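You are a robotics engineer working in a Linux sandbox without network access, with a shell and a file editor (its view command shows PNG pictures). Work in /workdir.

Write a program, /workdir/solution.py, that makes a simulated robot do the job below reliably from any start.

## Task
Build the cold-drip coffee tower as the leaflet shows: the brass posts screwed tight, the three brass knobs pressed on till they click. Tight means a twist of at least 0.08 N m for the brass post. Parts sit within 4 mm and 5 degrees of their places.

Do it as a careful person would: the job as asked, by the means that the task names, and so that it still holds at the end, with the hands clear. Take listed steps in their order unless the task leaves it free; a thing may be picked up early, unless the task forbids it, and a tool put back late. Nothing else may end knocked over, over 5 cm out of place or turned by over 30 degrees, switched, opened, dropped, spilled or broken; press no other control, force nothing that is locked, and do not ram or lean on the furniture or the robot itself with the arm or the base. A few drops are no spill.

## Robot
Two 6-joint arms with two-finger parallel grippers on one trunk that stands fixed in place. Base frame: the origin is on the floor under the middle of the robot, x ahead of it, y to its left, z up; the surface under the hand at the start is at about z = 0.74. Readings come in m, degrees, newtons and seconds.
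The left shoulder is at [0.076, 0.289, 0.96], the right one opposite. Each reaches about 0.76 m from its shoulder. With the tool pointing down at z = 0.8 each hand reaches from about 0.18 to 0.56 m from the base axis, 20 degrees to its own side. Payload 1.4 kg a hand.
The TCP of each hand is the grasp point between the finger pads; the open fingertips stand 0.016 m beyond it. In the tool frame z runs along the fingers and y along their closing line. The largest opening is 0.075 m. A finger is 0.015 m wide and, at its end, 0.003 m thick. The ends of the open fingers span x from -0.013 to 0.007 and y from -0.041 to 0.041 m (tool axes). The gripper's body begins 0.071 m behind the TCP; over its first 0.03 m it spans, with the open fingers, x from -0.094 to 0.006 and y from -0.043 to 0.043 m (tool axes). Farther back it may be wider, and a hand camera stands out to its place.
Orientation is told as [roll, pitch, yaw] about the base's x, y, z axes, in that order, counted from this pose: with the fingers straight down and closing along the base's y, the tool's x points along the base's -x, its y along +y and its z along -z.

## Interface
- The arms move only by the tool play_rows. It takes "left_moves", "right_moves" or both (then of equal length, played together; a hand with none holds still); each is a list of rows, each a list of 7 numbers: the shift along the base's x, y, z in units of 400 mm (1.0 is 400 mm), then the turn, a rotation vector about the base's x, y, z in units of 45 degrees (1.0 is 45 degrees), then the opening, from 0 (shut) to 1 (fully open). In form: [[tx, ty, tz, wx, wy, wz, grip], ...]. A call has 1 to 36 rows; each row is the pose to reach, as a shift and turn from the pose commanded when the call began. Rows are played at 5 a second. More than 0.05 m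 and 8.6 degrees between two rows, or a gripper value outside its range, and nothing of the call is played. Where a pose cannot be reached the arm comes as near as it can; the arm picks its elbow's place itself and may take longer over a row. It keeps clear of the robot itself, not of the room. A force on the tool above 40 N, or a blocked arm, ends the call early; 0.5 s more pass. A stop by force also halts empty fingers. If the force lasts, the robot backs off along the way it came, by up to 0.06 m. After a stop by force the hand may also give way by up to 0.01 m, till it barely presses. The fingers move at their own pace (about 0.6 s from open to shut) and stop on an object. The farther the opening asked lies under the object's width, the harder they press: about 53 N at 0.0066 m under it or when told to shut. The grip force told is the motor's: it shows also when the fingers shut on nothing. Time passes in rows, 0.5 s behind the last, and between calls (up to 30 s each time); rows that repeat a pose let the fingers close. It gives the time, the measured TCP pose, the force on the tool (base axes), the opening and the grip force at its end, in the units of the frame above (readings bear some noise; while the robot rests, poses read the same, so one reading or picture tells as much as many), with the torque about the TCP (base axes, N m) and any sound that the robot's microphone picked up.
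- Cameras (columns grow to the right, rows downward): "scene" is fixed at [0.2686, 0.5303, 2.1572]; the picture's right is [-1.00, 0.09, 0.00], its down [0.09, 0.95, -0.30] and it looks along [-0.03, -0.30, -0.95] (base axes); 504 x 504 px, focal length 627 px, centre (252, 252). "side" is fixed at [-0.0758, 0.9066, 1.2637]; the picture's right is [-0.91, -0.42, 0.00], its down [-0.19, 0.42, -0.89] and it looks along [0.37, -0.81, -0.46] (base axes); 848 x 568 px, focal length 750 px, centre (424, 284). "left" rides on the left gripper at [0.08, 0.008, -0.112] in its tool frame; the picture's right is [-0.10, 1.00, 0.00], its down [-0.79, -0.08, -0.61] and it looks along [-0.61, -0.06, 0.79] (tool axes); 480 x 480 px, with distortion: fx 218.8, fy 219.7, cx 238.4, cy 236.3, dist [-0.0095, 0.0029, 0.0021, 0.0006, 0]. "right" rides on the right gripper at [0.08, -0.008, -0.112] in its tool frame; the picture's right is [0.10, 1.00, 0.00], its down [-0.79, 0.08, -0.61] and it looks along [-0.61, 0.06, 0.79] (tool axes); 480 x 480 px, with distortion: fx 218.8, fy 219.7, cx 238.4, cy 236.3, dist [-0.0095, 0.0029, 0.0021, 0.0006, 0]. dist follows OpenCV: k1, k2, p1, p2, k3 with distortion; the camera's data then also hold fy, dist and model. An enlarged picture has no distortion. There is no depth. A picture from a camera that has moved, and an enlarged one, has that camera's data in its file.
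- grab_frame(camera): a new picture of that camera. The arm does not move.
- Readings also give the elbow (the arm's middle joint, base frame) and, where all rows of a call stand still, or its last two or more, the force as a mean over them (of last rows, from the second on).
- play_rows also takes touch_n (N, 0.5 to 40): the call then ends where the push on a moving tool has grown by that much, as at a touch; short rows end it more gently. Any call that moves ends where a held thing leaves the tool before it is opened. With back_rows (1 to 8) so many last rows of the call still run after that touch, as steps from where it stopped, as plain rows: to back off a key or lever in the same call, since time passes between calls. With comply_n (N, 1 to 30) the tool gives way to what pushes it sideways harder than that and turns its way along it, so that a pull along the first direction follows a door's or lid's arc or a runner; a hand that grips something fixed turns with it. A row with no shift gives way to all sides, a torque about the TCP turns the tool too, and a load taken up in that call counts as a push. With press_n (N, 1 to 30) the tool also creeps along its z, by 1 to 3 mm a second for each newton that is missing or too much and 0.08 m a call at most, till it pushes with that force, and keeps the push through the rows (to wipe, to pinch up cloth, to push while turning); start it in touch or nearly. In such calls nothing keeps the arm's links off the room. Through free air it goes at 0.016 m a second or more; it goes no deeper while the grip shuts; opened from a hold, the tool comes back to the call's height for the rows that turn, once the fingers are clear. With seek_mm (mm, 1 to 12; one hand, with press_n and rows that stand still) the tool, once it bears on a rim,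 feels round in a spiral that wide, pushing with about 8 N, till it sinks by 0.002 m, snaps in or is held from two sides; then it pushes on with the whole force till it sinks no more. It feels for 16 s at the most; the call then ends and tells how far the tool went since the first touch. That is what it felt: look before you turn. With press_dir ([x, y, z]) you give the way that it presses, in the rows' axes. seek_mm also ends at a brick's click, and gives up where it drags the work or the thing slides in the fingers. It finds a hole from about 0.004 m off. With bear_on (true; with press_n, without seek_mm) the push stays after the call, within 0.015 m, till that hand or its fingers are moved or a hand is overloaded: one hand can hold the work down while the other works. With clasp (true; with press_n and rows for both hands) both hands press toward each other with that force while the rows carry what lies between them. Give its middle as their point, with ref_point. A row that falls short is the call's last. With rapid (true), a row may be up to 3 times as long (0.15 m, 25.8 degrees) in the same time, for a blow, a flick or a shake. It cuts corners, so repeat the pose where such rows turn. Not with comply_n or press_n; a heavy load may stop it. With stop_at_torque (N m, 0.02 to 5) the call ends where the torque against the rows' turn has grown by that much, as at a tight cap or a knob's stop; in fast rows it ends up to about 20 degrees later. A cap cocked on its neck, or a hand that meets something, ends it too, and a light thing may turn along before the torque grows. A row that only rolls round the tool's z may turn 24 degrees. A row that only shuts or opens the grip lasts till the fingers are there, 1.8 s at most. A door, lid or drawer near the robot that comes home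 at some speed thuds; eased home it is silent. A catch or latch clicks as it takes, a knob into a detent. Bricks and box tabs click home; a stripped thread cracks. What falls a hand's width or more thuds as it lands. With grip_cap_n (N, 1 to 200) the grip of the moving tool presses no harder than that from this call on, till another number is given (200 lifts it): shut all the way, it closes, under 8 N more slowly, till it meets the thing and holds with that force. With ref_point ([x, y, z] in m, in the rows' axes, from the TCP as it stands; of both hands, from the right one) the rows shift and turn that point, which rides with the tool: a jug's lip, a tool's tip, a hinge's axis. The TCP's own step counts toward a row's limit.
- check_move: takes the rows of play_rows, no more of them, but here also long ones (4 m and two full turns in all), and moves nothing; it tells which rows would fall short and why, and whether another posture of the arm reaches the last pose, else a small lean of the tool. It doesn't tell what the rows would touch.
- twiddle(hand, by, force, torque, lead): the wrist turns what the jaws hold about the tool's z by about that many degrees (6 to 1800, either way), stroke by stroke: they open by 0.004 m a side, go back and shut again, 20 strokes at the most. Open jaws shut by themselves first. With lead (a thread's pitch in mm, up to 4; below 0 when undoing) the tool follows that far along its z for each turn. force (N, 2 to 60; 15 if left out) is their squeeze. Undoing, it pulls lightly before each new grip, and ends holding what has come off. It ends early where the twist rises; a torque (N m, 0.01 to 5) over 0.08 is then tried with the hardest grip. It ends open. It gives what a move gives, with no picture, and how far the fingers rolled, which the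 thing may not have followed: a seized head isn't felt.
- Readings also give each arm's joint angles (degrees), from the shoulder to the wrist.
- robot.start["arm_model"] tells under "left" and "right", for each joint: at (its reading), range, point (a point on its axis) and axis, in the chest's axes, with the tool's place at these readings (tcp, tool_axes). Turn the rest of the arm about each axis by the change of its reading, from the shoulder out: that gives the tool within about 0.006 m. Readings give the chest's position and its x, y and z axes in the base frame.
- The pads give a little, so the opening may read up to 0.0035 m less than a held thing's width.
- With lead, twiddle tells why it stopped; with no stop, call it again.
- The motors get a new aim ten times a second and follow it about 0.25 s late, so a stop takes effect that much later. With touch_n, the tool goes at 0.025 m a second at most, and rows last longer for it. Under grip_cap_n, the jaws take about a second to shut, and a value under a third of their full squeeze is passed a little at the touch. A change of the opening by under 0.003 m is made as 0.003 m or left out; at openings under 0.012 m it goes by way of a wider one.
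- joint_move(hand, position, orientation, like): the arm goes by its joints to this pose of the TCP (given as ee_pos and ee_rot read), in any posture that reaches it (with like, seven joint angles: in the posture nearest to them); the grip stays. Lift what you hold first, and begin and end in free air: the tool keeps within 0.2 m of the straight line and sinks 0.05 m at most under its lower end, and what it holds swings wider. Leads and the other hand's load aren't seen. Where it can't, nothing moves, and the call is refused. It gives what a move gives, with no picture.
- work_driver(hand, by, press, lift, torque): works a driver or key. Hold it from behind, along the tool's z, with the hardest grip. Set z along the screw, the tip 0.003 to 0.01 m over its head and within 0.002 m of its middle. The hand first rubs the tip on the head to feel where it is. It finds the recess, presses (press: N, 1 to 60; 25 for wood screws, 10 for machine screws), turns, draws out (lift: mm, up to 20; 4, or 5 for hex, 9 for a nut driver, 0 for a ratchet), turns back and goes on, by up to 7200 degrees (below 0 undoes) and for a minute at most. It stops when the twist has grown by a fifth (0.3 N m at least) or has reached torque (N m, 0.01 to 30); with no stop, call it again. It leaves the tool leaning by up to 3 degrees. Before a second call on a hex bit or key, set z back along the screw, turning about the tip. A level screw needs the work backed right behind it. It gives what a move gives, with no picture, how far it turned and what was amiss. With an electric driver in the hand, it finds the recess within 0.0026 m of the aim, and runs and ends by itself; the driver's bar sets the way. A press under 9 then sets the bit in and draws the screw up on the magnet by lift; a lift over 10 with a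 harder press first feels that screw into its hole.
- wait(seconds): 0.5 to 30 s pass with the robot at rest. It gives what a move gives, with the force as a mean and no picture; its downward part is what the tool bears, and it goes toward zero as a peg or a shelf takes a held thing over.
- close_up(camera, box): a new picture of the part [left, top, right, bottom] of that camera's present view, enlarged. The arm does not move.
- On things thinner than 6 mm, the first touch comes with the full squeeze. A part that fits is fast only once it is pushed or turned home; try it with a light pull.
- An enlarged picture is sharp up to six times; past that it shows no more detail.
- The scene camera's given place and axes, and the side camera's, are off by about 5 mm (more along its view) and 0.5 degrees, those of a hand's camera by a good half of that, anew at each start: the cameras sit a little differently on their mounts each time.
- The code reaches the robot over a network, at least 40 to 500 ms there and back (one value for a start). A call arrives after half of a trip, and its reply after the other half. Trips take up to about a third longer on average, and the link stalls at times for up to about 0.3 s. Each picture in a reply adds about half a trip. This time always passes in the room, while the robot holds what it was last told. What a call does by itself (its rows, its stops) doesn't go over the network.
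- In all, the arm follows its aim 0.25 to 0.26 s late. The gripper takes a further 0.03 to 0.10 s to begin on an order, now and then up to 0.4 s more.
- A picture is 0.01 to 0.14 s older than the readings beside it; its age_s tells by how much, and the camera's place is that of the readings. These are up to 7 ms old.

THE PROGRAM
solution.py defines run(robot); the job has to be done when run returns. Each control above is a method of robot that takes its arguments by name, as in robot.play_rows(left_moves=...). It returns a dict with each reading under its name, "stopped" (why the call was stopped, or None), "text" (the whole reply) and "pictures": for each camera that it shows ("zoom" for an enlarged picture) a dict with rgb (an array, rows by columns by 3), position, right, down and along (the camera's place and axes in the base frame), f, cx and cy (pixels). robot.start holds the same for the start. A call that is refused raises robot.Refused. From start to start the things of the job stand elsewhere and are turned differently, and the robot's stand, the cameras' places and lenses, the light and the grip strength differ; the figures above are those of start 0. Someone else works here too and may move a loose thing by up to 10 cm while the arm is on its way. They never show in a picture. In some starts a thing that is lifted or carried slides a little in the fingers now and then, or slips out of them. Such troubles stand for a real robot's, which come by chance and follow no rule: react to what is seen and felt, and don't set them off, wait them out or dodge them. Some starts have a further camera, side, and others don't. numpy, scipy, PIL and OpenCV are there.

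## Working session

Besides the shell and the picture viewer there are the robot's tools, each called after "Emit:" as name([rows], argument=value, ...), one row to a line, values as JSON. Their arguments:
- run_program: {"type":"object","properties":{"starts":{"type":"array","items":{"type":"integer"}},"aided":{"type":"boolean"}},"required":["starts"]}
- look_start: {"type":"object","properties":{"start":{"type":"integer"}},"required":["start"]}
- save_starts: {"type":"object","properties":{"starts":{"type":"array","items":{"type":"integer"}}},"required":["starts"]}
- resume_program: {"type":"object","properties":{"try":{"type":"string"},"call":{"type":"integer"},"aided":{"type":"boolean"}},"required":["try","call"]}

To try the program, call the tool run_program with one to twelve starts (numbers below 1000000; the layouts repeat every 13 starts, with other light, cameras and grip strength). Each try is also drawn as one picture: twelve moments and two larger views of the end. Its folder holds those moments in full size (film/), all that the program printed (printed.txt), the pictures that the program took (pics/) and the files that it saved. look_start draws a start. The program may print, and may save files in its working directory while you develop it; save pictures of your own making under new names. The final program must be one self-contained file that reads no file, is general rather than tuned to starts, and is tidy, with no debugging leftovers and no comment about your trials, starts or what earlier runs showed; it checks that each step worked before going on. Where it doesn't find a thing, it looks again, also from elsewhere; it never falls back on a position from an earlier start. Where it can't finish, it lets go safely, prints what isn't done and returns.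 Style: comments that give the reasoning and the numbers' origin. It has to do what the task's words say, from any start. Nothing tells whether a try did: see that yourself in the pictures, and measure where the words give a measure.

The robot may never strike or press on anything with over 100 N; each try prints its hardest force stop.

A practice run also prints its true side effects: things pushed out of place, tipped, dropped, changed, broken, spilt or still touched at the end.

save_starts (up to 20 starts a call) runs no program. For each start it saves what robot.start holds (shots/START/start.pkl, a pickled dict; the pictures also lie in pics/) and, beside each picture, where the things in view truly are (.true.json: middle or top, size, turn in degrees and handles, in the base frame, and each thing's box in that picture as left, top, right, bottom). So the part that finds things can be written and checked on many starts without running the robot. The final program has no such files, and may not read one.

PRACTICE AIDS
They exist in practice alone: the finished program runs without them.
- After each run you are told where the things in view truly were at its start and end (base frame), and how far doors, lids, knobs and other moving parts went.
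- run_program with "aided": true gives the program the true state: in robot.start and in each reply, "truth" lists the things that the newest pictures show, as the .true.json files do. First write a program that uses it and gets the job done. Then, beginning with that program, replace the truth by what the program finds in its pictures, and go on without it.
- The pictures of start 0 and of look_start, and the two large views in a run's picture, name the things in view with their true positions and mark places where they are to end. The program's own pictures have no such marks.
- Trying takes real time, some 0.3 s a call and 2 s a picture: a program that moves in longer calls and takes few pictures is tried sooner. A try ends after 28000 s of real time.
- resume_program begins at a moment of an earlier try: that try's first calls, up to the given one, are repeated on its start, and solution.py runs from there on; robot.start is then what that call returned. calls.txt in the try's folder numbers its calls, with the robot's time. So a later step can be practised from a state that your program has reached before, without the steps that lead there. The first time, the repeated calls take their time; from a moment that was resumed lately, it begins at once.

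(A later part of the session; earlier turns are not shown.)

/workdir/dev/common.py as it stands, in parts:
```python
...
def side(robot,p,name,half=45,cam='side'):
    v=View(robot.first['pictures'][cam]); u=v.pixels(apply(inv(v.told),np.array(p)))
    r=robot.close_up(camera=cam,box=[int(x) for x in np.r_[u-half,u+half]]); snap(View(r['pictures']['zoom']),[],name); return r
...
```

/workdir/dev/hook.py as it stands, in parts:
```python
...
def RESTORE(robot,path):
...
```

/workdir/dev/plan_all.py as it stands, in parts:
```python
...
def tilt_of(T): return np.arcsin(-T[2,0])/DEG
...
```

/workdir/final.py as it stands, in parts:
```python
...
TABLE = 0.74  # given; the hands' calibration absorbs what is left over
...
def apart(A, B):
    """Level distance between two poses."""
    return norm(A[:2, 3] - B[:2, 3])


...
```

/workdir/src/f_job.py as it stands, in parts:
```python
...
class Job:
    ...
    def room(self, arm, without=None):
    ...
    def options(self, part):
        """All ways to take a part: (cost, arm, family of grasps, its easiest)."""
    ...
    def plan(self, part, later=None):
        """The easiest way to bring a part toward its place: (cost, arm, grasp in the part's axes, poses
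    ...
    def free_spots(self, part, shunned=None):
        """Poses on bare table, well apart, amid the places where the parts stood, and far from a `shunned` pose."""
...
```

```bash
cd /workdir; cat src/d_arm.py
```

```text
# ---------------------------------------------------------------------- arms

JOINTS = [0, 1, 3, 4, 5, 6]  # the readings list a seventh joint that this arm lacks
NEUTRAL = DEG * np.array([0, 0, 90, 90, 90, 0])  # upper arm upright, tool straight down
FULL = 0.075  # widest opening
# Measured on the arm: how far each joint trails its command by friction, idle and per
# N m of load; its stiffness (N m per rad), how much it bends per N m, and its play.
LAG = DEG * np.array([0.3, 0.26, 0.52, 0.38, 0.38, 0.36])
LAG_GROWTH = DEG * np.array([0, 0.06, 0, 0.21, 0.39, 0])
STIFFNESS = np.array([80.0, 80, 80, 10, 10, 10])
BENDING = DEG * np.array([0, 0.08, 0.08, 0.35, 0.35, 0])
BLOCKED = 11 * DEG  # the robot gives up on a joint that trails by a degree more
PLAY = DEG * np.array([0.13, 0, 0, 0, 0.07, 0])
# Spread of the errors that must be calibrated each time: shift of the whole arm,
# the joints' zeros, the camera's mount, and the bending of arm and wrist.
SPREAD = np.r_[[0.02] * 3, DEG * np.array([0.5, 1, 1, 3, 3, 3]), [3 * MM] * 3, [0.35 * DEG] * 3, 0.3, 0.5]


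def linkage(home, axes, points, turns):
    """Tool pose, joint axes and points on them after the joints have turned."""
    T, moved = np.eye(4), []
    for axis, point, turn in zip(axes, points, np.moveaxis(turns, -1, 0)):
        T = T @ pose(point, rot(np.multiply.outer(turn, axis))) @ pose(-point)
        moved.append((T[..., :3, :3] @ axis, apply(T, point)))
    return T @ home, *(np.stack(column, -2) for column in zip(*moved))


class Arm:
    """One arm.  Poses are true ones: the readings corrected by a model of
    their errors, which the hand's camera calibrates."""

    def __init__(self, robot, side):
        self.robot, self.side = robot, side
        start = robot.start
        model = start["arm_model"][side]
        chest = pose(start["chest position"], np.array(start["chest axes"]).T)
        self.q = DEG * np.array(model["at"])[JOINTS]
        self.limits = DEG * np.array(model["range"])[JOINTS].T
        tool = chest @ pose(model["tcp"], np.array(model["tool_axes"]).T)
        home, axes, self.points = linkage(tool, np.array(model["axis"])[JOINTS] @ chest[:3, :3].T,
                                          apply(chest, model["point"])[JOINTS], NEUTRAL - self.q)
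        # In the neutral posture the arm lies in one plane, square to the base.
        self.shoulder = self.points[0] * (1, 1, 0)
        self.points[:, 1] = home[1, 3] = self.shoulder[1]
        self.home, self.axes = pose(home[:3, 3], DOWN), axes.round()
        self.lens = View(start["pictures"][side])
        self.told_mount = inv(self.chain(self.q)[0]) @ self.lens.told
        self.errors, self.play = np.zeros(len(SPREAD)), np.zeros(6)
        self.command = self.q  # joint angles last asked for
        self.hitch = None  # why the last rows were not played through
        self.rested = True
        self.opening = FULL
        self.load = 0.0  # weight in the hand
        self.snaps = 0  # how many were heard while this arm worked
        self.barred = []  # postures that did not work out
        self.take(start)

    # Kinematics

    def chain(self, q):
        return linkage(self.home, self.axes, self.points, q - NEUTRAL)

    def jacobian(self, q, point=(0, 0, 0)):
        T, axes, points = self.chain(q)
        return np.concatenate([cross(axes, apply(T, point)[..., None, :] - points), axes], -1).swapaxes(-1, -2)

    def strength(self, q):
        """The hardest push (N) straight down that keeps all joints short of BLOCKED."""
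        return BLOCKED / abs(self.jacobian(q)[..., 2, :] / STIFFNESS).max(-1)

    def weight_torques(self, q):
        """Torque of the links' weight on each joint; masses of a typical 5 kg arm."""
        T, axes, points = self.chain(q)
        p = np.moveaxis(points, -2, 0)
        centres = np.stack([p[0], (p[1] + p[2]) / 2, (p[2] + p[3]) / 2, (p[3] + p[4]) / 2, p[5],
                            apply(T, (-0.044, 0, -0.085))], -2)
        borne = 9.81 * np.triu(np.tile([0, 1.3, 1.0, 0.45, 0.4, 0.7], (6, 1)))
        return (axes * cross(borne @ centres - borne.sum(1)[:, None] * points, -UP)).sum(-1)

    def bias(self, q, errors):
        """True less read joint angles."""
        return errors[3:9] + BENDING * self.weight_torques(q) * (1 + np.repeat(errors[15:], 3))

    def tool(self, q=None):
        """True tool pose, now or at the readings q."""
        q = self.q + self.play if q is None else q
        return pose(self.errors[:3]) @ self.chain(q + self.bias(q, self.errors))[0]

    @property
    def mount(self):
        return self.told_mount @ nudge(self.errors[9:15])

    def solve(self, T):
        """The readings at which the tool truly is at T, and how far they are from
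        the joints' limits (below 0 if T is out of reach)."""
        wrist = np.r_[self.points[5, :2], self.points[4, 2]]  # where the last two axes meet
        at = apply(T @ inv(self.home), wrist) - self.errors[:3] - self.shoulder
        swing = np.arctan2(at[..., 1], at[..., 0])
        R = rot(np.multiply.outer(-swing, UP)) @ T[..., :3, :3] @ DOWN
        pitch = np.arctan2(R[..., 0, 2], R[..., 2, 2])
        # In the arm's plane, as complex numbers: outward + i upward.
        corners = (np.vstack([self.points[1:4], wrist]) - self.shoulder) @ (1, 0, 1j)
        upper, fore, drop = np.diff(corners)
        span = norm(at[..., :2], axis=-1) + 1j * at[..., 2] - corners[0] - drop * np.exp(-1j * pitch)
        cos = (abs(span) ** 2 - abs(upper) ** 2 - abs(fore) ** 2) / abs(2 * upper * fore)
        bend = np.arccos(np.clip(cos, -1, 1))
        elbow = np.angle(fore / upper) + np.maximum(bend, 12 * DEG)
        lift = np.angle((upper + fore * np.exp(-1j * elbow)) / span)
        turns = np.stack([swing, lift, elbow, pitch - lift - elbow, -np.arcsin(np.clip(R[..., 1, 2], -1, 1)),
                          np.arctan2(R[..., 1, 0], R[..., 1, 1])], -1)
        true = NEUTRAL + turns * self.axes.sum(1)
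        q = true - self.bias(true - self.errors[3:9], self.errors)
        # A nearly straight elbow (under 12 degrees) counts as a limit, too.
        return q, np.minimum(np.minimum(q - self.limits[0], self.limits[1] - q).min(-1), bend - 12 * DEG)

    def bearing(self, position):
        """Direction from the shoulder."""
        return np.arctan2(position[..., 1] - self.shoulder[1], position[..., 0] - self.shoulder[0])

    # Motion

    def take(self, reply):
        """Keep a reply's readings."""
        def reading(name):
            return np.array(reply[f"{self.side}_{name}"], float)
        # Angles come in tenths of a degree; the position sharpens them.
        q = DEG * reading("joint angles")[JOINTS]
        J = self.jacobian(q)[:3]
        q = q + J.T @ np.linalg.solve(J @ J.T + 0.01 * np.eye(3), reading("ee_pos") - self.chain(q)[0][:3, 3])
        self.q, self.play = q, np.clip(self.play - (q - self.q), -PLAY, PLAY)
        self.width, self.moment = float(reading("width")), reading("moment")
        self.snaps += any(sound in str(reply.get("heard")) for sound in ("snap", "click"))

    def jump(self, q):
        """Go to q by the robot's own joint move, which also makes the command known."""
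        T = self.chain(q)[0]
        angles = Rotation.from_matrix(T[:3, :3] @ DOWN).as_euler("xyz", degrees=True)
        try:
            reply = self.robot.joint_move(hand=self.side, position=T[:3, 3].tolist(), orientation=angles.tolist(),
                                          like=np.insert(q / DEG, 2, 0).tolist())
            self.take(reply)
            self.command = self.q if reply["stopped"] else q
        except self.robot.Refused:
            self.command = self.q  # right but for the friction
        self.rested = False

    def relax(self):
        """Command the arm to stay where it is.  Rows count from the robot's own command,
        which it alters near its body or at full stretch, at times without a word."""
        self.jump(self.q + self.effort(self.q))

    def astray(self):
        """Whether the hand, in free air, is farther from its command than friction explains."""
        shift, turn = norm(offset(*self.chain(np.array([self.q, self.command]))[0]).reshape(2, 3), axis=1)
        return shift > 0.02 or turn > 3.2 * DEG

    def rows(self, path):
        """The arguments of play_rows or check_move for a path of joint angles."""
        origin, grip = self.chain(self.command)[0], np.clip(self.opening / FULL, 0, 1)
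        rows = [[*(T[:3, 3] - origin[:3, 3]) / 0.4, *rotvec(T[:3, :3] @ origin[:3, :3].T) / (45 * DEG), grip]
                for T in self.chain(path)[0]]
        return {self.side + "_moves": np.array(rows).tolist()}

    def vet(self, goal):
        """Make sure that the robot, which shuns its own body, lets the hand go straight to `goal`."""
        q = self.solve(goal)[0]
        # Commands lead the joints by a few millimetres, which may be toward the body.
        path = np.linspace(self.command, self.solve(pose(MM * np.array([-3, 0, -3])) @ goal)[0], 4)[1:]
        if "meet the robot" in self.robot.check_move(**self.rows(path))["text"]:
            self.barred.append(q)
            raise Trouble(f"the {self.side} hand would come too near the robot")

    def send(self, commands, opening=None, **options):
        """Play joint commands, one a row; tells whether all were played."""
        self.opening = self.opening if opening is None else opening
        limit = (2.7 if options.get("rapid") else 0.9) * np.array([0.05, 8.6 * DEG])
        path, last = [], self.command
        for q in np.clip(commands, self.limits[0] + 0.2 * DEG, self.limits[1] - 0.2 * DEG):
            poses = self.chain(np.linspace(last, q, 9))[0]
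            step = np.max([norm(offset(A, B).reshape(2, 3), axis=1) for A, B in zip(poses, poses[1:])], axis=0)
            path += list(np.linspace(last, q, 2 + int(max(8 * step / limit)))[1:])
            last = q
        for chunk in np.array_split(path, 1 + (len(path) - 1) // 36):
            reply = self.robot.play_rows(**self.rows(chunk), **options)
            self.take(reply)
            self.command, self.rested = chunk[-1], False
            self.hitch = reply["stopped"] or ("out of reach" if "out of reach" in reply["text"] else None)
            if self.hitch:
                self.relax()  # the command is no longer the one sent
                if "left the tool" in self.hitch:
                    raise Lost(f"the {self.side} hand has lost what it held")
                return False
        return True

    def lag(self, q):
        return LAG + LAG_GROWTH * abs(self.weight_torques(q) - self.jacobian(q)[2] * self.load)

    def effort(self, q, push=0.0):
        """What a command needs beyond q to bear the load and push down with `push` N."""
        return self.jacobian(q)[2] * (self.load - push) / STIFFNESS

    def trace(self, path, opening=None, push=0.0, **options):
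        """Follow joint angles, leading each joint by its friction lag."""
        lead, last, commands = np.zeros(6), self.q, []
        for q in path:
            moved = abs(q - last) > 0.1 * DEG
            lead, last = np.where(moved, np.sign(q - last) * self.lag(q), lead), np.where(moved, q, last)
            commands.append(q + lead + self.effort(q, push))
        return self.send(commands, opening, **options)

    def move(self, goal, speed=0.1, **options):
        """Go straight to a true pose, or as near as the joints allow."""
        here = self.tool()
        d = offset(here, goal)
        count = 1 + int(max(norm(d[:3]) / (0.2 * speed), norm(d[3:]) / (7 * DEG)))
        path = self.solve(here @ nudge(np.outer(np.arange(1, count + 1) / count, d)))[0]
        return self.trace(path - self.play, **options)

    def nod(self, point, dz):
        """Move `point` (tool axes) up or down by the shoulder alone: one joint cannot stray from its arc."""
        turn = dz / self.jacobian(self.q, point)[2, 1]
        self.trace(self.q + np.outer((0.3, 0.55, 0.8, 1), turn * np.eye(6)[1]))

    def settle(self, goal, point=(0, 0, 0), tolerance=0.6 * MM, lever=0.02, height=0.4, tries=12):
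        """Bring `point` (tool axes) to where it is with the tool at `goal`.  A joint
        that moves stops about 0.15 degrees off at random, so each go moves as few
        as pay.  A turn counts by `lever` (m), an error in z by the share `height`."""
        weights = np.array([1, 1, height, 0.02, 0.02, lever])
        extra = np.zeros(6)
        for k in range(tries + 1):
            here = self.tool()
            error = weights * np.r_[apply(goal, point) - apply(here, point), rotvec(goal[:3, :3] @ here[:3, :3].T)]
            if k == tries or norm(error) < tolerance * (1 + k / 12):
                return norm(error)
            if k == 4 and norm(error) > 2.5 * MM:
                self.relax()
            J, choices = weights[:, None] * self.jacobian(self.q, point), []
            for joints in (list(c) for count in (1, 2, 3, 4, 6) for c in combinations(range(6), count)):
                step, A = np.zeros(6), J[:, joints]
                step[joints] = np.linalg.solve(A.T @ A + 1e-5 * np.eye(len(joints)), A.T @ error)
                choices.append((norm(error - J @ step) ** 2 + (0.1 * DEG * norm(A)) ** 2, step))
            step = min(choices, key=lambda choice: choice[0])[1]
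            way, before, lag = np.sign(step), self.q, self.lag(self.q)
            extra = np.where(extra * way > 0, extra, 0)
            self.send([self.q + step + way * (lag + PLAY) + abs(way) * self.play + extra + self.effort(self.q)])
            extra = np.where(abs(self.q - before) < 0.08 * DEG, extra + 0.3 * way * lag, 0)

    def grip(self, opening, **options):
        """Work the fingers with the joints relaxed where they are."""
        self.trace([self.q], opening, **options)

    # Sight

    def look(self, points):
        """A picture, enlarged round the true world points."""
        if not self.rested:
            # A picture is older than its readings, and the soft arm swings on for a moment.
            self.take(self.robot.wait(seconds=0.6))
            self.rested = True
        box = frame(self.lens, apply(inv(self.tool() @ self.mount), points))
        view = View(self.robot.close_up(camera=self.side, box=box)["pictures"]["zoom"])
        # The arm may have crept on since its last reading; the picture tells by how much.
        T, now = self.chain(self.q)[0], view.told @ inv(self.told_mount)
        weights = np.repeat([1, 0.2], 3)
        J = weights[:, None] * self.jacobian(self.q)
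        crept = weights * np.r_[now[:3, 3] - T[:3, 3], rotvec(now[:3, :3] @ T[:3, :3].T)]
        step = np.linalg.solve(J.T @ J + 1e-4 * np.eye(6), J.T @ crept)
        self.q, self.play = self.q + step, np.clip(self.play - step, -PLAY, PLAY)
        view.pose = self.tool() @ self.mount
        view.cover = [(finger_shape(self.width), inv(self.mount))]
        return view

    def calibrate(self, sightings, fingers):
        """Fit the error model to sightings (joint angles, fit, true pose of the
        thing) and to a fit of the fingers."""
        def whitening(fit, floor):
            return inv(np.linalg.cholesky(inv(fit.information + np.eye(6)) + np.diag(np.repeat(floor, 3) ** 2)))
        q, fits, things = zip(*sightings)
        q, things = np.array(q), np.array(things)
        # The model leaves about 0.5 mm and 0.12 degrees unexplained.
        scales = [whitening(fingers, (0.3 * MM, 0.3 * DEG))] + [whitening(fit, (0.5 * MM, 0.12 * DEG)) for fit in fits]

        def residuals(errors):
            mount = self.told_mount @ nudge(errors[9:15])
            seen = inv(pose(errors[:3]) @ self.chain(q + self.bias(q, errors))[0] @ mount) @ things
            rows = np.concatenate([scale @ offset(fit.T, T)
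                                   for scale, fit, T in zip(scales, [fingers, *fits], [inv(mount), *seen])])
            return np.r_[rows / (1 + rows ** 2 / 9) ** 0.25, errors / SPREAD]
        self.errors = least_squares(residuals, self.errors, x_scale=SPREAD, max_nfev=30).x
```

```bash
cd /workdir; cat dev/plan_all.py | head -40; cat > dev/an82.py <<'E'
exec(open('/workdir/dev/plan_all.py').read().split("if __name__")[0])
job=RESTORE(None,'runs/032_start140/ck04_566.pkl')
for p in job.loose: print(p.kind.name,(p.T[:2,3]*1e3).round())
car=[p for p in job.loose if p.kind.name=='carafe'][0]
for c,arm,fam,g in job.options(car):
    if c<np.inf: print(arm.side,round(tilt_of(g)),round(c,2))
t0=time.time(); print('plan',job.plan(car)[0],time.time()-t0)
for other in sorted(job.loose,key=lambda o:apart(o.T,car.T))[1:6]:
    w=copy(job); w.loose=[r for r in job.loose if r is not other]
    print(other.kind.name,round(apart(other.T,car.T),3),[ (a.side[0],round(tilt_of(g)),round(c,1)) for c,a,f,g in w.options(car) if c<np.inf], w.plan(car)[0])
print((job.free_spots(car)[:,:2,3]*1e3).round().tolist())
lid=[p for p in job.loose if p.kind.name=='lid'][0]
print('lid',(job.free_spots(lid)[:,:2,3]*1e3).round().tolist())
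print('lid shun',(job.free_spots(lid,car.T)[:,:2,3]*1e3).round().tolist())
h=job.room(job.arms[1]).heights
im=cv2.applyColorMap(np.uint8(np.clip((h-TABLE)/.12,0,1)*255),cv2.COLORMAP_JET)[200:500,150:700][::-1,::-1]
cv2.imwrite('pics/a.png',cv2.resize(im,None,fx=2,fy=2,interpolation=0))
E
python3 dev/an82.py
```

```text
exec(open('/workdir/dev/lib.py').read())
import sys
class R: pass
def mkjob(n):
    f=f'/tmp/job{n}.pkl'
    r=R(); r.start=pickle.load(open(f'shots/{n%13}/start.pkl','rb')); job=Job(r)
    if os.path.exists(f):
        job.__dict__.update({k:_dec(v) for k,v in pickle.load(open(f,'rb')).items()}); return job
    full,ts=tiles(26+n); S=[(v,PATCHES[v.uncovered(apply(inv(v.pose),PATCHES))]) for v in ts]
    job.scene_sights=lambda:S; job.survey(False,True); job.stands=stand_heights([S],[T[:3,3] for _,T in job.things()]); job.shift=(job.base[:3,3]-dict(truth(n))['base'][:3,3])
    for a in job.arms: a.errors[:3]=job.shift
    have={k:sum(p.kind is k for p in job.loose) for k in HANDLING}
    for name,T in truth(n):
        k=KIT[name]
        if k in have and have[k]<k.count and not any(apart(p.T,pose(job.shift)@T)<.02 for p in job.loose): job.loose.append(Part(k,levelled(pose(job.shift)@T,k.floor))); print('added',name)
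    job.rack=[p.T[:3,3] for p in job.loose if p.kind.floor>TABLE]
    job.area=ConvexHull([T[:2,3] for _,T in job.things()]).equations
    pickle.dump({k:_enc(job.__dict__[k]) for k in('base','loose','rack','shift','area','stands')},open(f,'wb'))
    return job
DUMP=lambda *a:0
def tilt_of(T): return np.arcsin(-T[2,0])/DEG
if __name__=='__main__':
  for n in map(int,sys.argv[1:]):
    job=mkjob(n); out=[]; t0=time.time()
    for a in job.arms: a.errors[:3]=job.shift
    cur=[]
    def pick(part,later=None):
        cur[:]=[part]; pl=job.plan(part,later); out.append(f'AHEAD {part.kind.name} {pl[0]:.1f}'); return pl[3]
    def set_down(poses): cur[0].T=poses[0]; out.append(f'-> {poses[0][:2,3]}')
    job.pick,job.set_down=pick,set_down
    job.clear_ahead(); t1=time.time()
    while kind:=job.due():
        at=job.places(kind)[0]
        ps=[(job.plan(p),p) for p in job.loose if p.kind is kind]
        if ps:
            pl,p=min(ps,key=lambda x:x[0][0]); job.loose.remove(p)
            (pl[0]>1) and out.append(f"{kind.name[:2]+kind.name[-2:]}:"+(f"{pl[1].side[0]}{tilt_of(pl[2]):.0f}/{pl[0]:.1f}{'' if pl[3] is None else 'STAGE'}" if pl[0]<np.inf else 'XXXX'))
        else: out.append('missing '+kind.name)
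        job.built.append((kind,at))
    print(n,' '.join(out),'%.0fs+%.0fs'%(t1-t0,time.time()-t1),flush=True)
dark shelf [650. 237.]
pale shelf [655. 444.]
lid [ 548. -134.]
screen [448. -87.]
black post [433. 419.]
black post [423. 314.]
black post [428. 366.]
knob [ 474. -153.]
carafe [646. -70.]
knob [ 452. -201.]
knob [ 539. -244.]
cup [502. -32.]
tank [ 450. -284.]
left 58 3.92
right 37 1.58
right 45 0.59
right 48 0.67
right 50 0.73
right 52 0.87
right 54 0.98
right 56 1.06
right 58 1.24
right 60 1.32
plan inf 0.5045363903045654
lid 0.116 [('l', 58, 3.9), ('r', 37, 1.6), ('r', 45, 0.6), ('r', 48, 0.6), ('r', 50, 0.7), ('r', 52, 0.9), ('r', 54, 1.0), ('r', 56, 1.0), ('r', 58, 1.1), ('r', 60, 1.2)] inf
cup 0.148 [('l', 58, 2.1), ('l', 60, 1.6), ('r', 37, 1.6), ('r', 45, 0.6), ('r', 48, 0.7), ('r', 50, 0.7), ('r', 52, 0.9), ('r', 54, 1.0), ('r', 56, 1.0), ('r', 58, 1.2), ('r', 60, 1.3)] 2.961551022234154
knob 0.191 [('l', 58, 3.9), ('r', 37, 1.6), ('r', 45, 0.6), ('r', 48, 0.7), ('r', 50, 0.7), ('r', 52, 0.8), ('r', 54, 0.9), ('r', 56, 1.0), ('r', 58, 1.2), ('r', 60, 1.3)] inf
screen 0.198 [('l', 58, 3.9), ('r', 37, 1.6), ('r', 45, 0.6), ('r', 48, 0.7), ('r', 50, 0.7), ('r', 52, 0.9), ('r', 54, 1.0), ('r', 56, 1.1), ('r', 58, 1.2), ('r', 60, 1.3)] 3.37753471920284
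knob 0.204 [('l', 58, 3.9), ('r', 37, 1.6), ('r', 45, 0.6), ('r', 48, 0.7), ('r', 50, 0.7), ('r', 52, 0.9), ('r', 54, 0.9), ('r', 56, 1.1), ('r', 58, 1.2), ('r', 60, 1.3)] inf
[[640.0, 0.0], [660.0, 60.0], [630.0, -60.0], [580.0, 330.0], [630.0, 120.0], [580.0, 10.0], [570.0, 390.0], [570.0, -60.0], [520.0, 240.0], [510.0, -200.0]]
lid [[670.0, 60.0], [570.0, -160.0], [610.0, 30.0], [630.0, 110.0], [580.0, 330.0], [560.0, -100.0], [570.0, 390.0], [580.0, -30.0], [520.0, 240.0], [510.0, -200.0]]
lid shun [[580.0, 330.0], [620.0, 130.0], [570.0, 390.0], [520.0, 240.0]]
```

```bash
cd /workdir; awk '/checkpoint 03/{f=1} f' runs/032_start146/log.txt | cut -c1-170 | head -70; ls runs/032_start146/ck* runs/032_start146/cams*; tail -30 runs/032_start146/calls.txt | head -3
```

```text
[503 689] ==== checkpoint 03
[503 689] !! SETBACK Trouble('no grasp of the brass post suits both its places')
[505 694] !! SETBACK Trouble('no grasp of the brass post suits both its places')
[506 695] !! SETBACK Trouble('no grasp of the brass post suits both its places')
[507 696] !! SETBACK Trouble('no grasp of the brass post suits both its places')
[508 698] !! SETBACK Trouble('no grasp of the brass post suits both its places')
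[509 699] !! SETBACK Trouble('no grasp of the brass post suits both its places')
[510 701] !! SETBACK Trouble('no grasp of the brass post suits both its places')
[511 702] !! SETBACK Trouble('no grasp of the brass post suits both its places')
[512 704] !! SETBACK Trouble('no grasp of the brass post suits both its places')
[513 705] !! SETBACK Trouble('no grasp of the brass post suits both its places')
[514 707] !! SETBACK Trouble('no grasp of the brass post suits both its places')
[515 708] !! SETBACK Trouble('no grasp of the brass post suits both its places')
[515 708] Traceback (most recent call last):
  File "solution.py", line 2226, in run
    try: (job.build if ck else job.work)()
         ~~~~~~~~~~~~~~~~~~~~~~~~~~~~~~~^^
  File "solution.py", line 2116, in work
    self.build()
    ~~~~~~~~~~^^
  File "solution.py", line 2122, in build
    self.persist(lambda: self.fit_part(kind, at))
    ~~~~~~~~~~~~^^^^^^^^^^^^^^^^^^^^^^^^^^^^^^^^^
  File "solution.py", line 2108, in persist
    raise trouble
  File "solution.py", line 2101, in persist
    return step()
  File "solution.py", line 2122, in <lambda>
    self.persist(lambda: self.fit_part(kind, at))
                         ~~~~~~~~~~~~~^^^^^^^^^^
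  File "solution.py", line 2055, in fit_part
    if not self.sits(self.bring(kind, at), at):
                     ~~~~~~~~~~^^^^^^^^^^
  File "solution.py", line 2027, in bring
    poses = self.pick(part)
  File "solution.py", line 1742, in pick
    raise Trouble(f"no grasp of the {kind.name} suits both its places")
<run_path>.Trouble: no grasp of the brass post suits both its places

[516 710] travel left [ 94.93 497.06 990.  ] gap 30.0 slack 8.539510418956962
runs/032_start146/cams0.pkl
runs/032_start146/cams1.pkl
runs/032_start146/ck01_143.pkl
runs/032_start146/ck02_304.pkl
runs/032_start146/ck03_503.pkl
488 672.2 s play_rows
489 673.2 s play_rows
490 674.5 s play_rows
```

View /workdir/runs/032_start146/film.png

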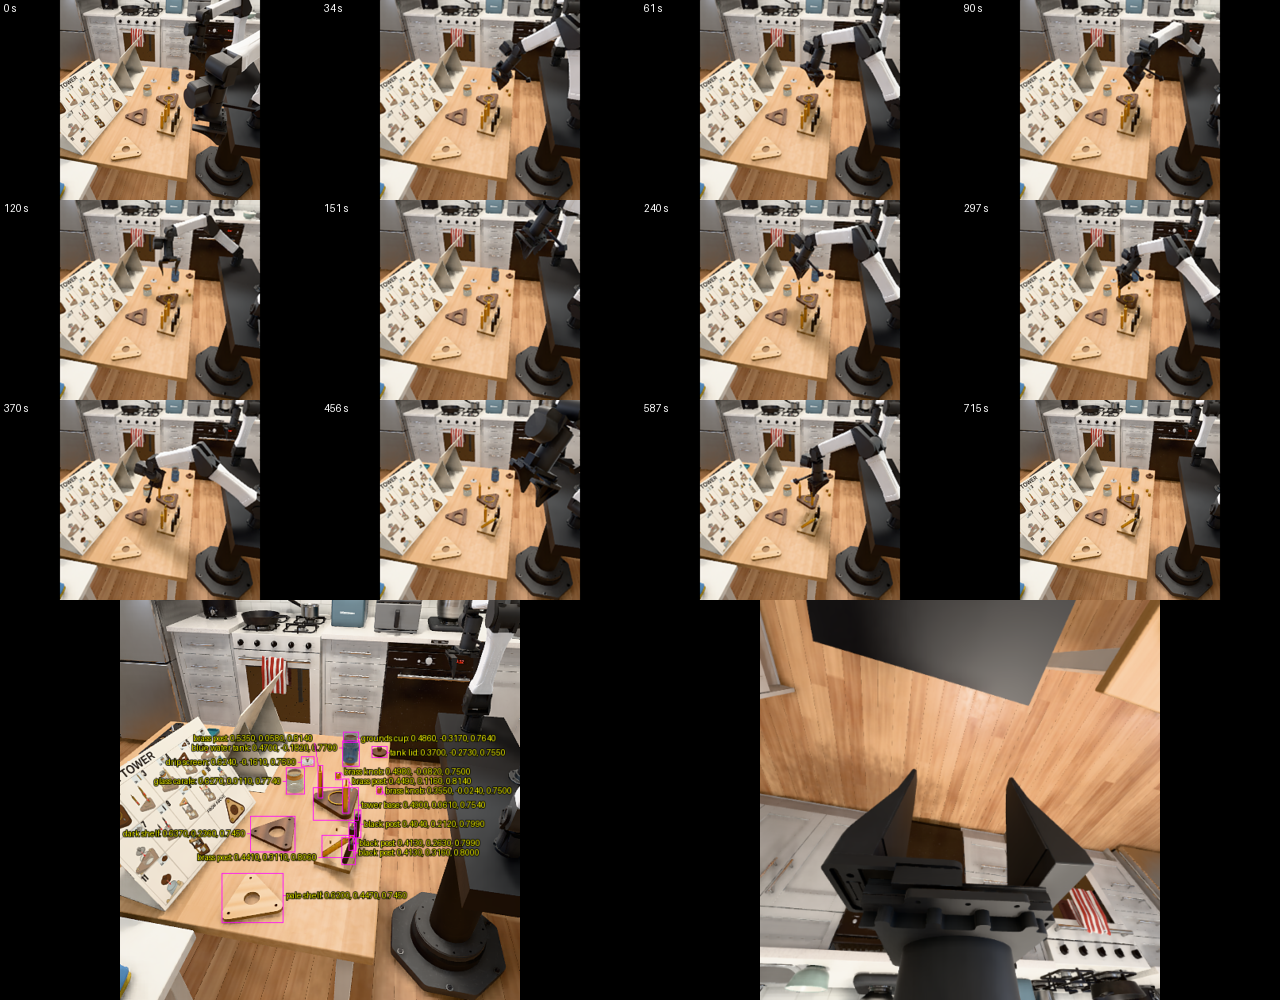

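```bash
cd /workdir; awk '/checkpoint 02/{f=1} /TIGHTEN/{if(f)exit} f' runs/032_start146/log.txt | grep -v "travel\|dip\|close\|  tower" | cut -c1-170 | head -70; ls runs/032_start146/dbg | awk -F. '$1>=304 && $1<=400' | grep jpg | tr '\n' ' '; cat dev/shots.py
```

```text
[304 418] ==== checkpoint 02
[304 418] PICK brass post left cost 0.27 tilt 22 [479.72 297.19 754.  ] lean 0 
[307 427] locate brass post 0.72 [-1.76  1.07 -0.39  0.2  -0.08  0.  ]
[313 433]   gripped F [0.8 0.7 0.3] M [-0.04  0.01 -0.04] w 14.0 g 51
[314 435]   lifted F [-0.4 -0.6 -2.7] M [ 0.02 -0.06  0.04] w 4.8 g 51
[314 435] !! SETBACK Lost('the brass post has slipped from the fingers')
[387 488] found dark shelf [621.38 229.21 745.  ] lean 0 yaw 0 [(1.03, True)]
[387 488] found screen [ 624.45 -172.97  750.5 ] lean 0 yaw 0 [(1.25, True)]
[387 488] found pale shelf [613.44 456.73 745.  ] lean 0 yaw 0 [(0.83, True)]
[387 488] found knob [498.27 -84.58 750.  ] lean 0 yaw 0 [(1.1, True)]
[387 488] found knob [354.79 -39.75 750.  ] lean 0 yaw 0 [(1.0, True)]
[387 488] found knob [376.92 -82.62 750.  ] lean 0 yaw 0 [(0.99, False)]
[387 488] found carafe [630.34  -2.74 774.5 ] lean 0 yaw 0 [(0.97, True)]
[387 488] found black post [414.74 256.81 799.  ] lean 0 yaw 0 [(0.89, True)]
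[387 488] found brass post [470.58 247.42 810.  ] lean 0 yaw 0 [(0.86, True)]
[387 488] found lid [ 370.45 -285.67  755.  ] lean 0 yaw 0 [(0.85, True)]
[387 488] found black post [405.8  205.76 799.  ] lean 0 yaw 0 [(0.82, True)]
[387 488] found tank [ 470.91 -193.98  779.  ] lean 0 yaw 0 [(0.74, True)]
[387 488] found cup [ 488.58 -328.82  764.  ] lean 0 yaw 0 [(0.65, True)]
[387 488] found brass post [449.92 244.94 747.42] lean 90 yaw -128 [(0.51, False)]
[387 488] found black post [409.23 309.25 799.  ] lean 0 yaw 0 [(0.41, True)]
[387 488] PICK brass post left cost 0.11 tilt 15 [470.58 247.42 754.  ] lean 0 
[390 524] locate brass post 0.7 [-0.78 -1.07 -0.76  0.2  -0.01 -0.  ]
[395 530]   gripped F [ 0.2 -0.2 -0.5] M [ 0.03  0.   -0.02] w 13.9 g 51
[396 532]   lifted F [-0.7  0.8 -2.5] M [-0.03 -0.08  0.  ] w 13.9 g 51
[398 533]   held brass post 0.76 [-0.02 -0.12 -0.26 -0.21  0.07 -0.  ] w 13.9
[401 537]   held brass post 0.76 [-0.09 -0.   -0.13 -0.11  0.04 -0.  ] w 13.9
[406 540]   held brass post 0.76 [-0.07 -0.01 -0.12 -0.13  0.02 -0.  ] w 13.9
[409 542]   land [-1.16 -0.17 11.  ]
[415 548] INSPECT brass post 0.72 [ 0.18  0.01  3.78  0.04  0.18 -0.  ]
0304.jpg 0307.jpg 0390.jpg 0398.jpg exec(open('/workdir/dev/lib.py').read())
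ims=[]
for a in sys.argv[2:]:
    run,ns=a.split(':'); pic=callpics(run); calls=[int(l.split()[0]) for l in open(f'runs/{run}/calls.txt') if 'close_up' in l]
    for n in ns.split(','):
        k=max(c for c in calls if c<=int(n)); im=cv2.resize(pic(k).rgb[:,:,::-1],(320,320)); cv2.putText(im,f'{run[9:]} {k}',(3,16),0,.55,(0,0,255),2); ims.append(im)
c=int(sys.argv[1]); ims+=[0*ims[0]]*(-len(ims)%c)
cv2.imwrite('pics/a.png',np.vstack([np.hstack(ims[k:k+c]) for k in range(0,len(ims),c)]))
```

```bash
cd /workdir; for f in runs/0{17,24,26,29,30,32}_start*/log.txt; do grep -B3 "SETBACK Lost('the .* \(slipped\|has lost\)" $f | grep -v travel | cut -c1-120 | tail -n 12 | sed "s|^|$(echo $f | cut -c6-17) |" | grep "lifted\|STOPPED\|SETBACK\|HEARD"; done | head -70; grep -l "Setback" runs/031*/printed.txt | xargs grep "Setback" | cut -c1-120
```

```text
024_start54/ [500 910] !! STOPPED stopped in row 7 (right hand): the held thing left the tool; the commanded pose is now the
024_start54/ [501 911] !! SETBACK Lost('the right hand has lost what it held')
024_start62/ [1119 1487] !! STOPPED stopped in row 1 (right hand): the held thing left the tool; the commanded pose is now the
024_start62/ [1120 1488] !! SETBACK Lost('the right hand has lost what it held')
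026_start69/ [999 1642] !! STOPPED stopped in row 10 (left hand): the held thing left the tool; the commanded pose is now the
026_start69/ [1000 1643] !! SETBACK Lost('the left hand has lost what it held')
026_start70/ [476 834] !! STOPPED stopped in row 6 (right hand): the held thing left the tool; the commanded pose is now the
026_start70/ [477 835] !! SETBACK Lost('the right hand has lost what it held')
026_start75/ [689 983] !! STOPPED stopped in row 5 (left hand): the held thing left the tool; the commanded pose is now the 
026_start75/ [690 984] !! SETBACK Lost('the left hand has lost what it held')
029_start101 [854 1405] !! STOPPED stopped in row 6 (left hand): the held thing left the tool; the commanded pose is now the 
029_start101 [855 1406] !! SETBACK Lost('the left hand has lost what it held')
029_start101 [1072 1693] !! STOPPED stopped in row 4 (right hand): the held thing left the tool; the commanded pose is now the
029_start101 [1073 1694] !! SETBACK Lost('the right hand has lost what it held')
029_start81/ [579 891] !! STOPPED stopped in row 6 (left hand): the held thing left the tool; the commanded pose is now the 
029_start81/ [580 892] !! SETBACK Lost('the left hand has lost what it held')
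030_start123 [787 1160] !! STOPPED stopped in row 7 (right hand): the held thing left the tool; the commanded pose is now the
030_start123 [788 1160] !! SETBACK Lost('the right hand has lost what it held')
032_start145 [959 1520] !! STOPPED stopped in row 7 (right hand): the held thing left the tool; the commanded pose is now the
032_start145 [960 1521] !! SETBACK Lost('the right hand has lost what it held')
032_start146 [314 435]   lifted F [-0.4 -0.6 -2.7] M [ 0.02 -0.06  0.04] w 4.8 g 51
032_start146 [314 435] !! SETBACK Lost('the brass post has slipped from the fingers')
runs/031_start129/printed.txt:Setback: the lid is not where it was.
runs/031_start130/printed.txt:Setback: the right hand has lost what it held.
runs/031_start131/printed.txt:Setback: the pale shelf is not where it was.
runs/031_start132/printed.txt:Setback: the fingers do not get round the brass post.
runs/031_start133/printed.txt:Setback: the right hand has lost what it held.
runs/031_start133/printed.txt:Setback: the fingers do not get round the knob.
runs/031_start133/printed.txt:Setback: the left hand has lost what it held.
runs/031_start133/printed.txt:Setback: the left hand has lost what it held.
```

```bash
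cd /workdir; cat src/b_shapes.py | sed -n 95,233p; cat src/c_vsurvey.py
```

```text
        return [np.concatenate(column) for column in zip(*found)]


def base_shape():
    shape = Shape().plate(21.85, 18, 2, foot=0.05).rim(33.57, 22.95).rim(30, 22.95)
    for corner in CORNERS:
        shape.wall(2.95, 19, 2.95, 27, 2, at=corner).rim(1.9, 29, 0.3, at=corner)
    return shape


def shelf_shape(hole):
    shape = Shape().plate(15, 10, 0.1, foot=0.3).rim(hole, 10)
    for corner in CORNERS:
        shape.rim(3.55, 10, at=corner)
    return shape


def post_shape(body, pin):
    return (Shape().wall(7.41, 0, 7.41, body).rim(7.46, 0).rim(7.5, body)
            .wall(2.96, body, 2.96, body + pin - 2).wall(2.96, body + pin - 2, 1.7, body + pin)
            .rim(1.7, body + pin, 0.3))


def knob_shape():
    return (Shape().rim(8.95, 0).wall(8.88, 0, 8.88, 13.7).wall(8.88, 13.7, 7.5, 17.1).wall(7.5, 17.1, 4, 19.6)
            .rim(7.5, 17.1, 0.5).rim(4, 19.6, 0.5))


def carafe_shape():
    shape = Shape().wall(29, 2, 29, 46, 0.7, opaque=False).rim(28.5, 0.5, 0.3)
    return shape.wall(26.8, 50.3, 22.5, 63.3, 1.5).rim(26.8, 50.3).rim(22.5, 63.3).rim(22.9, 69, 0.5)


def cup_shape():
    shape = Shape().wall(28, 18, 28, 48, opaque=False).rim(28, 48).rim(26, 48, 0.5)
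    shape.wall(25.6, 20, 25.6, 36, 0.5).rim(25.6, 36).rim(28, 18, 0.5)
    return shape.wall(22, 2, 22, 18, 0.5).rim(21, 0, 0.3)


def screen_shape():
    shape = Shape().wall(23.6, 0, 23.6, 2, 0).rim(23.6, 2).wall(4, 2, 4, 11, 0.5)
    return shape.wall(6.5, 11, 6.5, 20.5).rim(6.2, 20.7, 0.5).rim(6.5, 11, 0.5)


def tank_shape():
    shape = Shape().wall(29, 18, 29, 78, opaque=False).rim(29, 78).rim(27, 78, 0.5)
    return shape.rim(29, 18, 0.5).wall(17.2, 3, 17.2, 18, 0.5).rim(17.2, 3, 0.3)


def lid_shape():
    shape = Shape().wall(29, 7, 29, 11.6).rim(29, 7, 0.5).rim(28.7, 11.9).wall(24, 0, 26, 7, 0.3)
    return shape.rim(24, 0, 0.2).wall(6, 12, 6, 20, 0).wall(9, 20, 9, 29.3, 0.5).rim(8.7, 29.7, 0.5)


class Kind:
    """A kind of part: its shape, the cylinder round it, the colour that level rings (r, z) on it
    show, the leans at which it may rest when it has tumbled, and the colour it then has, if another."""

    def __init__(self, name, shape, radius, height, colour, rings, count=1, leans=(), flank=None):
        self.name, self.shape, self.count, self.colour = name, shape, count, colour
        self.radius, self.height, self.leans = radius * MM, height * MM, DEG * np.array(leans)
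        self.centre = pose(self.height / 2 * UP)
        self.hull = np.vstack([np.zeros(3), *(line[0] for line in shape.lines)])
        self.probes = np.vstack([circle(r * MM, z * MM, 16 // len(rings))[0] for r, z in rings])
        self.floor = TABLE + RACK_TOP * ("post" in name)  # what it stands on at first
        self.plate = bool(shape.plates)
        self.period = 120 * DEG * self.plate  # the turn after which it looks the same
        self.bulk = Shape().wall(radius, 0, radius, height, 0) if shape.glass else shape
        self.side = side = copy(self)
        if flank:  # one cannot see through a vessel from the side
            side.colour, side.probes = flank, circle(self.radius / 2, self.height / 2, 16)[0]
            side.shape = copy(shape)
            side.shape.solids = shape.solids + shape.glass

    def look(self, T):
        """The kind as it shows at T."""
        return self.side if tumbled(T) else self

    def resting(self, lean):
        """Its pose with its centre over the origin, its axis leaning toward x and its lowest point at 0."""
        T = pose(rotation=rot((0, lean, 0))) @ inv(self.centre)
        return raised(T, -apply(T, self.hull)[:, 2].min())

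    def tumbles(self, yaws):
        """The poses other than upright in which it may rest, turned by these yaws."""
        return [upright(yaw=yaw) @ self.resting(lean)
                for lean in self.leans for yaw in (yaws if lean < np.pi else yaws[:1])]

    def extent(self, T):
        """How far it reaches from its centre, about, as seen from above."""
        return max(self.radius, self.height / 2 * np.sin(lean_of(T)))


# Colours as logarithms against the table's: brightness, red over green and
# green over blue; each with its spread under different lights.
DARK_WOOD, PALE_WOOD = ((-0.57, 0.06, -0.04), (0.3, 0.11, 0.18)), ((0.13, -0.04, 0), (0.2, 0.06, 0.1))
BRASS, BLACK = ((-0.42, 0.13, 1.3), (0.5, 0.16, 0.6)), ((-1.3, 0.03, 0.18), (0.55, 0.2, 0.38))
COFFEE, LEATHER = ((-1.03, 0.11, 0), (0.25, 0.1, 0.18)), ((-0.35, 0.05, 0.14), (0.22, 0.12, 0.2))
STEEL, BLUE = ((0.1, -0.22, -0.3), (0.45, 0.08, 0.12)), ((-0.38, -0.46, -0.4), (0.42, 0.2, 0.22))
GLASS, DEEP_BLUE = ((-0.1, -0.21, -0.24), (0.45, 0.08, 0.09)), ((-0.45, -0.6, -0.47), (0.35, 0.2, 0.18))
BARE = (0, 0, 0), (0.4, 0.07, 0.12)

# The plainest to tell come first; what they cover is not searched again.
KIT = {kind.name: kind for kind in (
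    Kind("base", base_shape(), 82, 29, DARK_WOOD, [(40, 18), (20, 18)]),
    Kind("dark shelf", shelf_shape(23), 75, 10, DARK_WOOD, [(36, 10)]),
    Kind("pale shelf", shelf_shape(18), 75, 10, PALE_WOOD, [(32, 10)]),
    Kind("tank", tank_shape(), 29, 78, BLUE, [(18, 35), (18, 60)], 1, (52, 90, 180), DEEP_BLUE),
    Kind("cup", cup_shape(), 28, 48, COFFEE, [(13, 36)], 1, (68, 90, 180), GLASS),
    Kind("lid", lid_shape(), 29, 30, DARK_WOOD, [(19, 12)], 1, (138,)),
    Kind("screen", screen_shape(), 24, 21, STEEL, [(16, 2)], 1, (132,)),
    Kind("brass post", post_shape(89.9, 22), 7.5, 112, BRASS, [(3, z) for z in (15, 38, 60, 82)], 3, (90,)),
    Kind("black post", post_shape(71.9, 18), 7.5, 90, BLACK, [(3, z) for z in (12, 30, 48, 65)], 3, (90,)),
    Kind("carafe", carafe_shape(), 29, 69, LEATHER, [(24.5, 56)], 1, (90, 180), GLASS),
    Kind("knob", knob_shape(), 9, 20, BRASS, [(4, 7), (4, 13)], 3, (90,)))}

# A finger in tool axes, as its camera shows it: at each z, the x of the pad's
# far edge and the finger's thickness.  The near edge runs at x = 6.2.
FINGER = MM * np.array([(14.2, -5.75, 2.3), (6.2, -13.5, 4.0), (-6.8, -22.9, 6.0),
                        (-18.8, -30.3, 9.8), (-30.8, -38.0, 15.1), (-48.0, -58.0, 24.0), (-60.0, -94.0, 31.0)])


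def finger_shape(width):
    shape = Shape()
    z, far, thick = FINGER[:-1].T
    for side in (-1, 1):
        inner = np.c_[far, np.full(len(z), side * width / 2), z]
        outer = np.c_[np.full(len(z), 6.2 * MM), side * (width / 2 + thick), z]
        tip = np.array([(4.5 * MM, side * (width / 2 + y * MM), 17.2 * MM) for y in (0.5, 2.5)])
        for line in (inner, outer):
            shape.lines += [(*segment(a, b, 5), 1.0) for a, b in zip(line[:4], line[1:5])]
        shape.lines.append((*segment(*tip, 3), 3.0))
        across = np.array([0, 1, 0])
        shape.solids.append(solid(np.vstack([tip, inner, outer, inner + (outer - inner) * across,
                                             outer + (inner - outer) * across])))
    body = [(x, y, z) for x in (-0.094, 0.008) for y in (-0.07, 0.07) for z in (-0.2, -0.052)]
    shape.solids.append(solid(np.array(body)))
    return shape



# -------------------------------------------------------------------- search

PATCH, STEP = 0.16, 2 * MM  # the table is searched patch by patch, in such steps
PATCHES = np.array([(x, y, TABLE) for x in 0.22 + PATCH * np.arange(4) for y in PATCH * np.arange(-3.5, 4)])


def tints(rgb, reference=(0, 0, 0)):
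    """Brightness, red over green and green over blue, as logarithms."""
    r, g, b = np.moveaxis(np.log(rgb + np.float32(10)), -1, 0)
    # On overexposed wood the red is cut off; it is 0.19 over the green as a rule.
    r = np.where((rgb[..., 0] > 248) & (g - b > 0.12), np.maximum(r, g + 0.19), r)
    return np.stack([g, r - g, g - b], -1) - np.float32(reference)


def likeness(tint, colour):
    middle, spread = np.float32(colour)
    return np.exp(-0.5 * (((tint - middle) / spread) ** 2).sum(-1))


def table_tint(views):
    """The usual tint of wood in the middle of the table."""
    grid = np.mgrid[0.25:0.55:0.01, -0.35:0.35:0.01, TABLE:1].reshape(3, -1).T
    samples = []
    for view in views:
        points = apply(inv(view.pose), grid)
        samples.append(tints(view.colours(view.pixels(points)[None])[0])[view.uncovered(points)])
    samples = np.vstack(samples)
    wood = samples[(samples[:, 1] > 0.05) & (samples[:, 2] > 0.08)]
    return np.median(wood, axis=0) if len(wood) else np.zeros(3)


def surroundings(kind, T):
    """Points of the table round a part."""
    x, y, _ = (T @ kind.centre)[:3, 3]
    return circle(kind.extent(T) + 15 * MM, TABLE if tumbled(T) else T[2, 3], 16)[0] + (x, y, 0)


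def leeway_of(kind, reach, height=2 * MM, lean=0.25 * DEG, turn=3 * DEG, T=np.eye(4)):
    """How far a part may be from T, where it is expected; a turn counts only if it shows."""
    spreads = [reach, reach, height, lean, lean, turn if kind.period or abs(T[2, 2]) < 0.9 else 1e-4]
    return block_diag(T[:3, :3].T, T[:3, :3].T) * spreads


def hints(view, kind, T, match, bare):
    """Likely places (vote, pose) of a kind in the patch round T.  Each edge and
    colour probe maps the patch into the picture by a homography."""
    count = int(PATCH / STEP) + 5
    world = inv(view.pose)
    lens = np.r_[np.c_[np.diag(view.focal), view.centre], [UP]]
    corner = -STEP * (count // 2) * np.array([1, 1, 0])

    def seen(image, point):
        H = lens @ np.c_[STEP * world[:3, :2], apply(world, corner + point)]
        return cv2.warpPerspective(image, H, (count, count), flags=cv2.INTER_LINEAR | cv2.WARP_INVERSE_MAP)

    colour, around = (np.mean([seen(image, p) for p in probes], axis=0)
                      for image, probes in ((match, apply(T, kind.probes)), (bare, surroundings(kind, T))))
    votes = colour * np.minimum(around / 0.3, 1)
    if votes.max() < 0.03:
        return []
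    shape, eye = kind.shape, apply(inv(T), view.pose[:3, 3])
    points, tangents, weights = shape.edges(eye)
    # Of a plate only the round middle counts here: its turn is not known yet.
    keep = ~hidden(points, eye, shape.solids, -0.3 * MM) & (np.hypot(*points.T[:2]) < 36 * MM)
    keep = np.flatnonzero(keep)[::1 + keep.sum() // 70]
    u, ahead = (view.pixels(apply(world @ T, (points + step * tangents)[keep])) for step in (0, 1e-4))
    strengths = view.strengths(max(2, round(1.5 * MM * view.focal[0] / norm(view.pose[:3, 3] - T[:3, 3]))))
    edge = sum(w * seen(strengths[k], p) for p, w, k in
               zip(apply(T, points[keep]), weights[keep], sectors((ahead - u)[:, ::-1] * (-1, 1))))
    votes = (votes * edge / weights[keep].sum()).astype(np.float32)
    rows, columns = np.nonzero((votes == cv2.dilate(votes, np.ones((13, 13)))) & (votes > 0.03))
    return [(votes[r, c], pose(corner + STEP * np.array([c, r, 0])) @ T) for r, c in zip(rows, columns)]


def examine(view, kind, T, table):
    """Fit a kind at a hint: (merit, true pose)."""
    turns = np.arange(0, kind.period + DEG, 6 * DEG)
    leeway = leeway_of(kind, 4 * MM, turn=5 * DEG, T=T)
    starts = [inv(view.pose) @ T @ upright(yaw=turn) for turn in turns]
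    rough = max((view.refine(kind.shape, S, leeway, spans=(3,)) for S in starts), key=lambda fit: fit.score)
    fit = view.refine(kind.shape, rough.T, leeway)
    found = view.pose @ fit.T
    own, round_it = (tints(view.colours(view.pixels(apply(inv(view.pose), probes))[None])[0], table)
                     for probes in (apply(found, kind.probes), surroundings(kind, T)))
    usual = 0.25 if kind.colour is LEATHER else 0.55  # half of the carafe's collar is seen through glass
    colour, around = likeness(own, kind.colour).mean() / usual, likeness(round_it, BARE).mean() / 0.3
    rest = pose(rotation=T[:3, :3])
    return fit.score * min(colour, 1) * min(around, 1), levelled(found @ inv(rest), T[2, 3]) @ rest


def vacant(view, kind, T, taken):
    """Whether a part at T would be clear of those `taken` (kind, pose), on the table and in the picture."""
    share, gap = (0.6, 0) if tumbled(T) else (0.7, 0.012)  # a part that rolls comes to rest against another
    for other, at in taken:
        if apart(T @ kind.centre, at @ other.centre) < share * (kind.radius + other.radius) + gap:
            return False
    cover = [(other.bulk, inv(view.pose) @ at) for other, at in taken]
    return view.uncovered(apply(inv(view.pose) @ T, kind.look(T).probes), cover).mean() > 0.4


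def choose(finds, wanted, taken, least):
    """The best finds that do not contradict each other, as (kind, pose).  Plates
    go first at like merit: their long outline is seldom matched by chance."""
    found = []
    for merit, T, kind, view in sorted(finds, key=lambda find: -find[0] * (1 + 0.4 * find[2].plate)):
        lacking = wanted[kind] - sum(other is kind for other, _ in found)
        if merit > least and lacking and vacant(view, kind, T, taken + found):
            found.append((kind, T))
    return found


def near(kind, A, B):
    """Whether two poses are much the same."""
    return apart(A @ kind.centre, B @ kind.centre) < 0.015 and A[:3, 2] @ B[:3, 2] > 0.9


def detect(sights, wanted, taken, stands, fallen=()):
    """Try the wanted kinds {kind: how many} in one camera's sights (enlarged picture, its
    patches), those `fallen` also in all other poses.  Gives finds: (merit, pose, kind, picture)."""
    table, finds = table_tint([view for view, _ in sights]), []
    places = {(kind, down): [] for down in (False, True) for kind in wanted if kind in fallen or not down}
    for view, patches in sights:
        tint = tints(view.rgb, table)
        bare = likeness(tint, BARE)
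        for (kind, down), found in places.items():
            look = kind.side if down else kind
            match = likeness(tint, look.colour)
            for patch, rest in product(patches, kind.tumbles(YAWS) if down else [pose((kind.floor - TABLE) * UP)]):
                found += [(vote, T, view) for vote, T in hints(view, look, pose(patch) @ rest, match, bare)
                          if stands[cell(apply(T, kind.hull))].max() < TABLE + 0.06]  # the leaflets show parts, too
        view.known_strengths.clear()  # they take much memory
    for (kind, down), found in places.items():
        sure, best = taken + choose(finds, wanted, taken, 0.58), []
        for _, T, view in sorted(found, key=lambda place: -place[0])[:600 if down else 80]:
            if len(best) == (16 if down else 2 + 3 * wanted[kind]):
                break
            if sum(near(kind, T, other) for other, _ in best) < 3 and vacant(view, kind, T, sure):
                best.append((T, view))
        finds += [(*examine(view, kind.look(T), T, table), kind, view) for T, view in best]
    return finds


def weigh(cameras, wanted, taken, stands, fallen, vain):
    """All cameras' finds.  A place gains by what other cameras saw there, and loses by
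    each `vain` visit to it.  The hands, which see more nearly, count more than the scene camera."""
    lists = [[(merit * (1 if view.cover else 0.8), T, kind, view)
              for merit, T, kind, view in detect(sights, wanted, taken, stands, fallen)]
             for sights in cameras if sights]

    def there(kind, T, entries):
        return [entry for entry in entries if entry[2] is kind and near(kind, entry[1], T)]
    return [((merit + 0.4 * sum(max([t[0] for t in there(kind, T, others)], default=0)
                                for others in lists if others is not own)) * 0.6 ** len(there(kind, T, vain)),
             T, kind, view) for own in lists for merit, T, kind, view in own]
```

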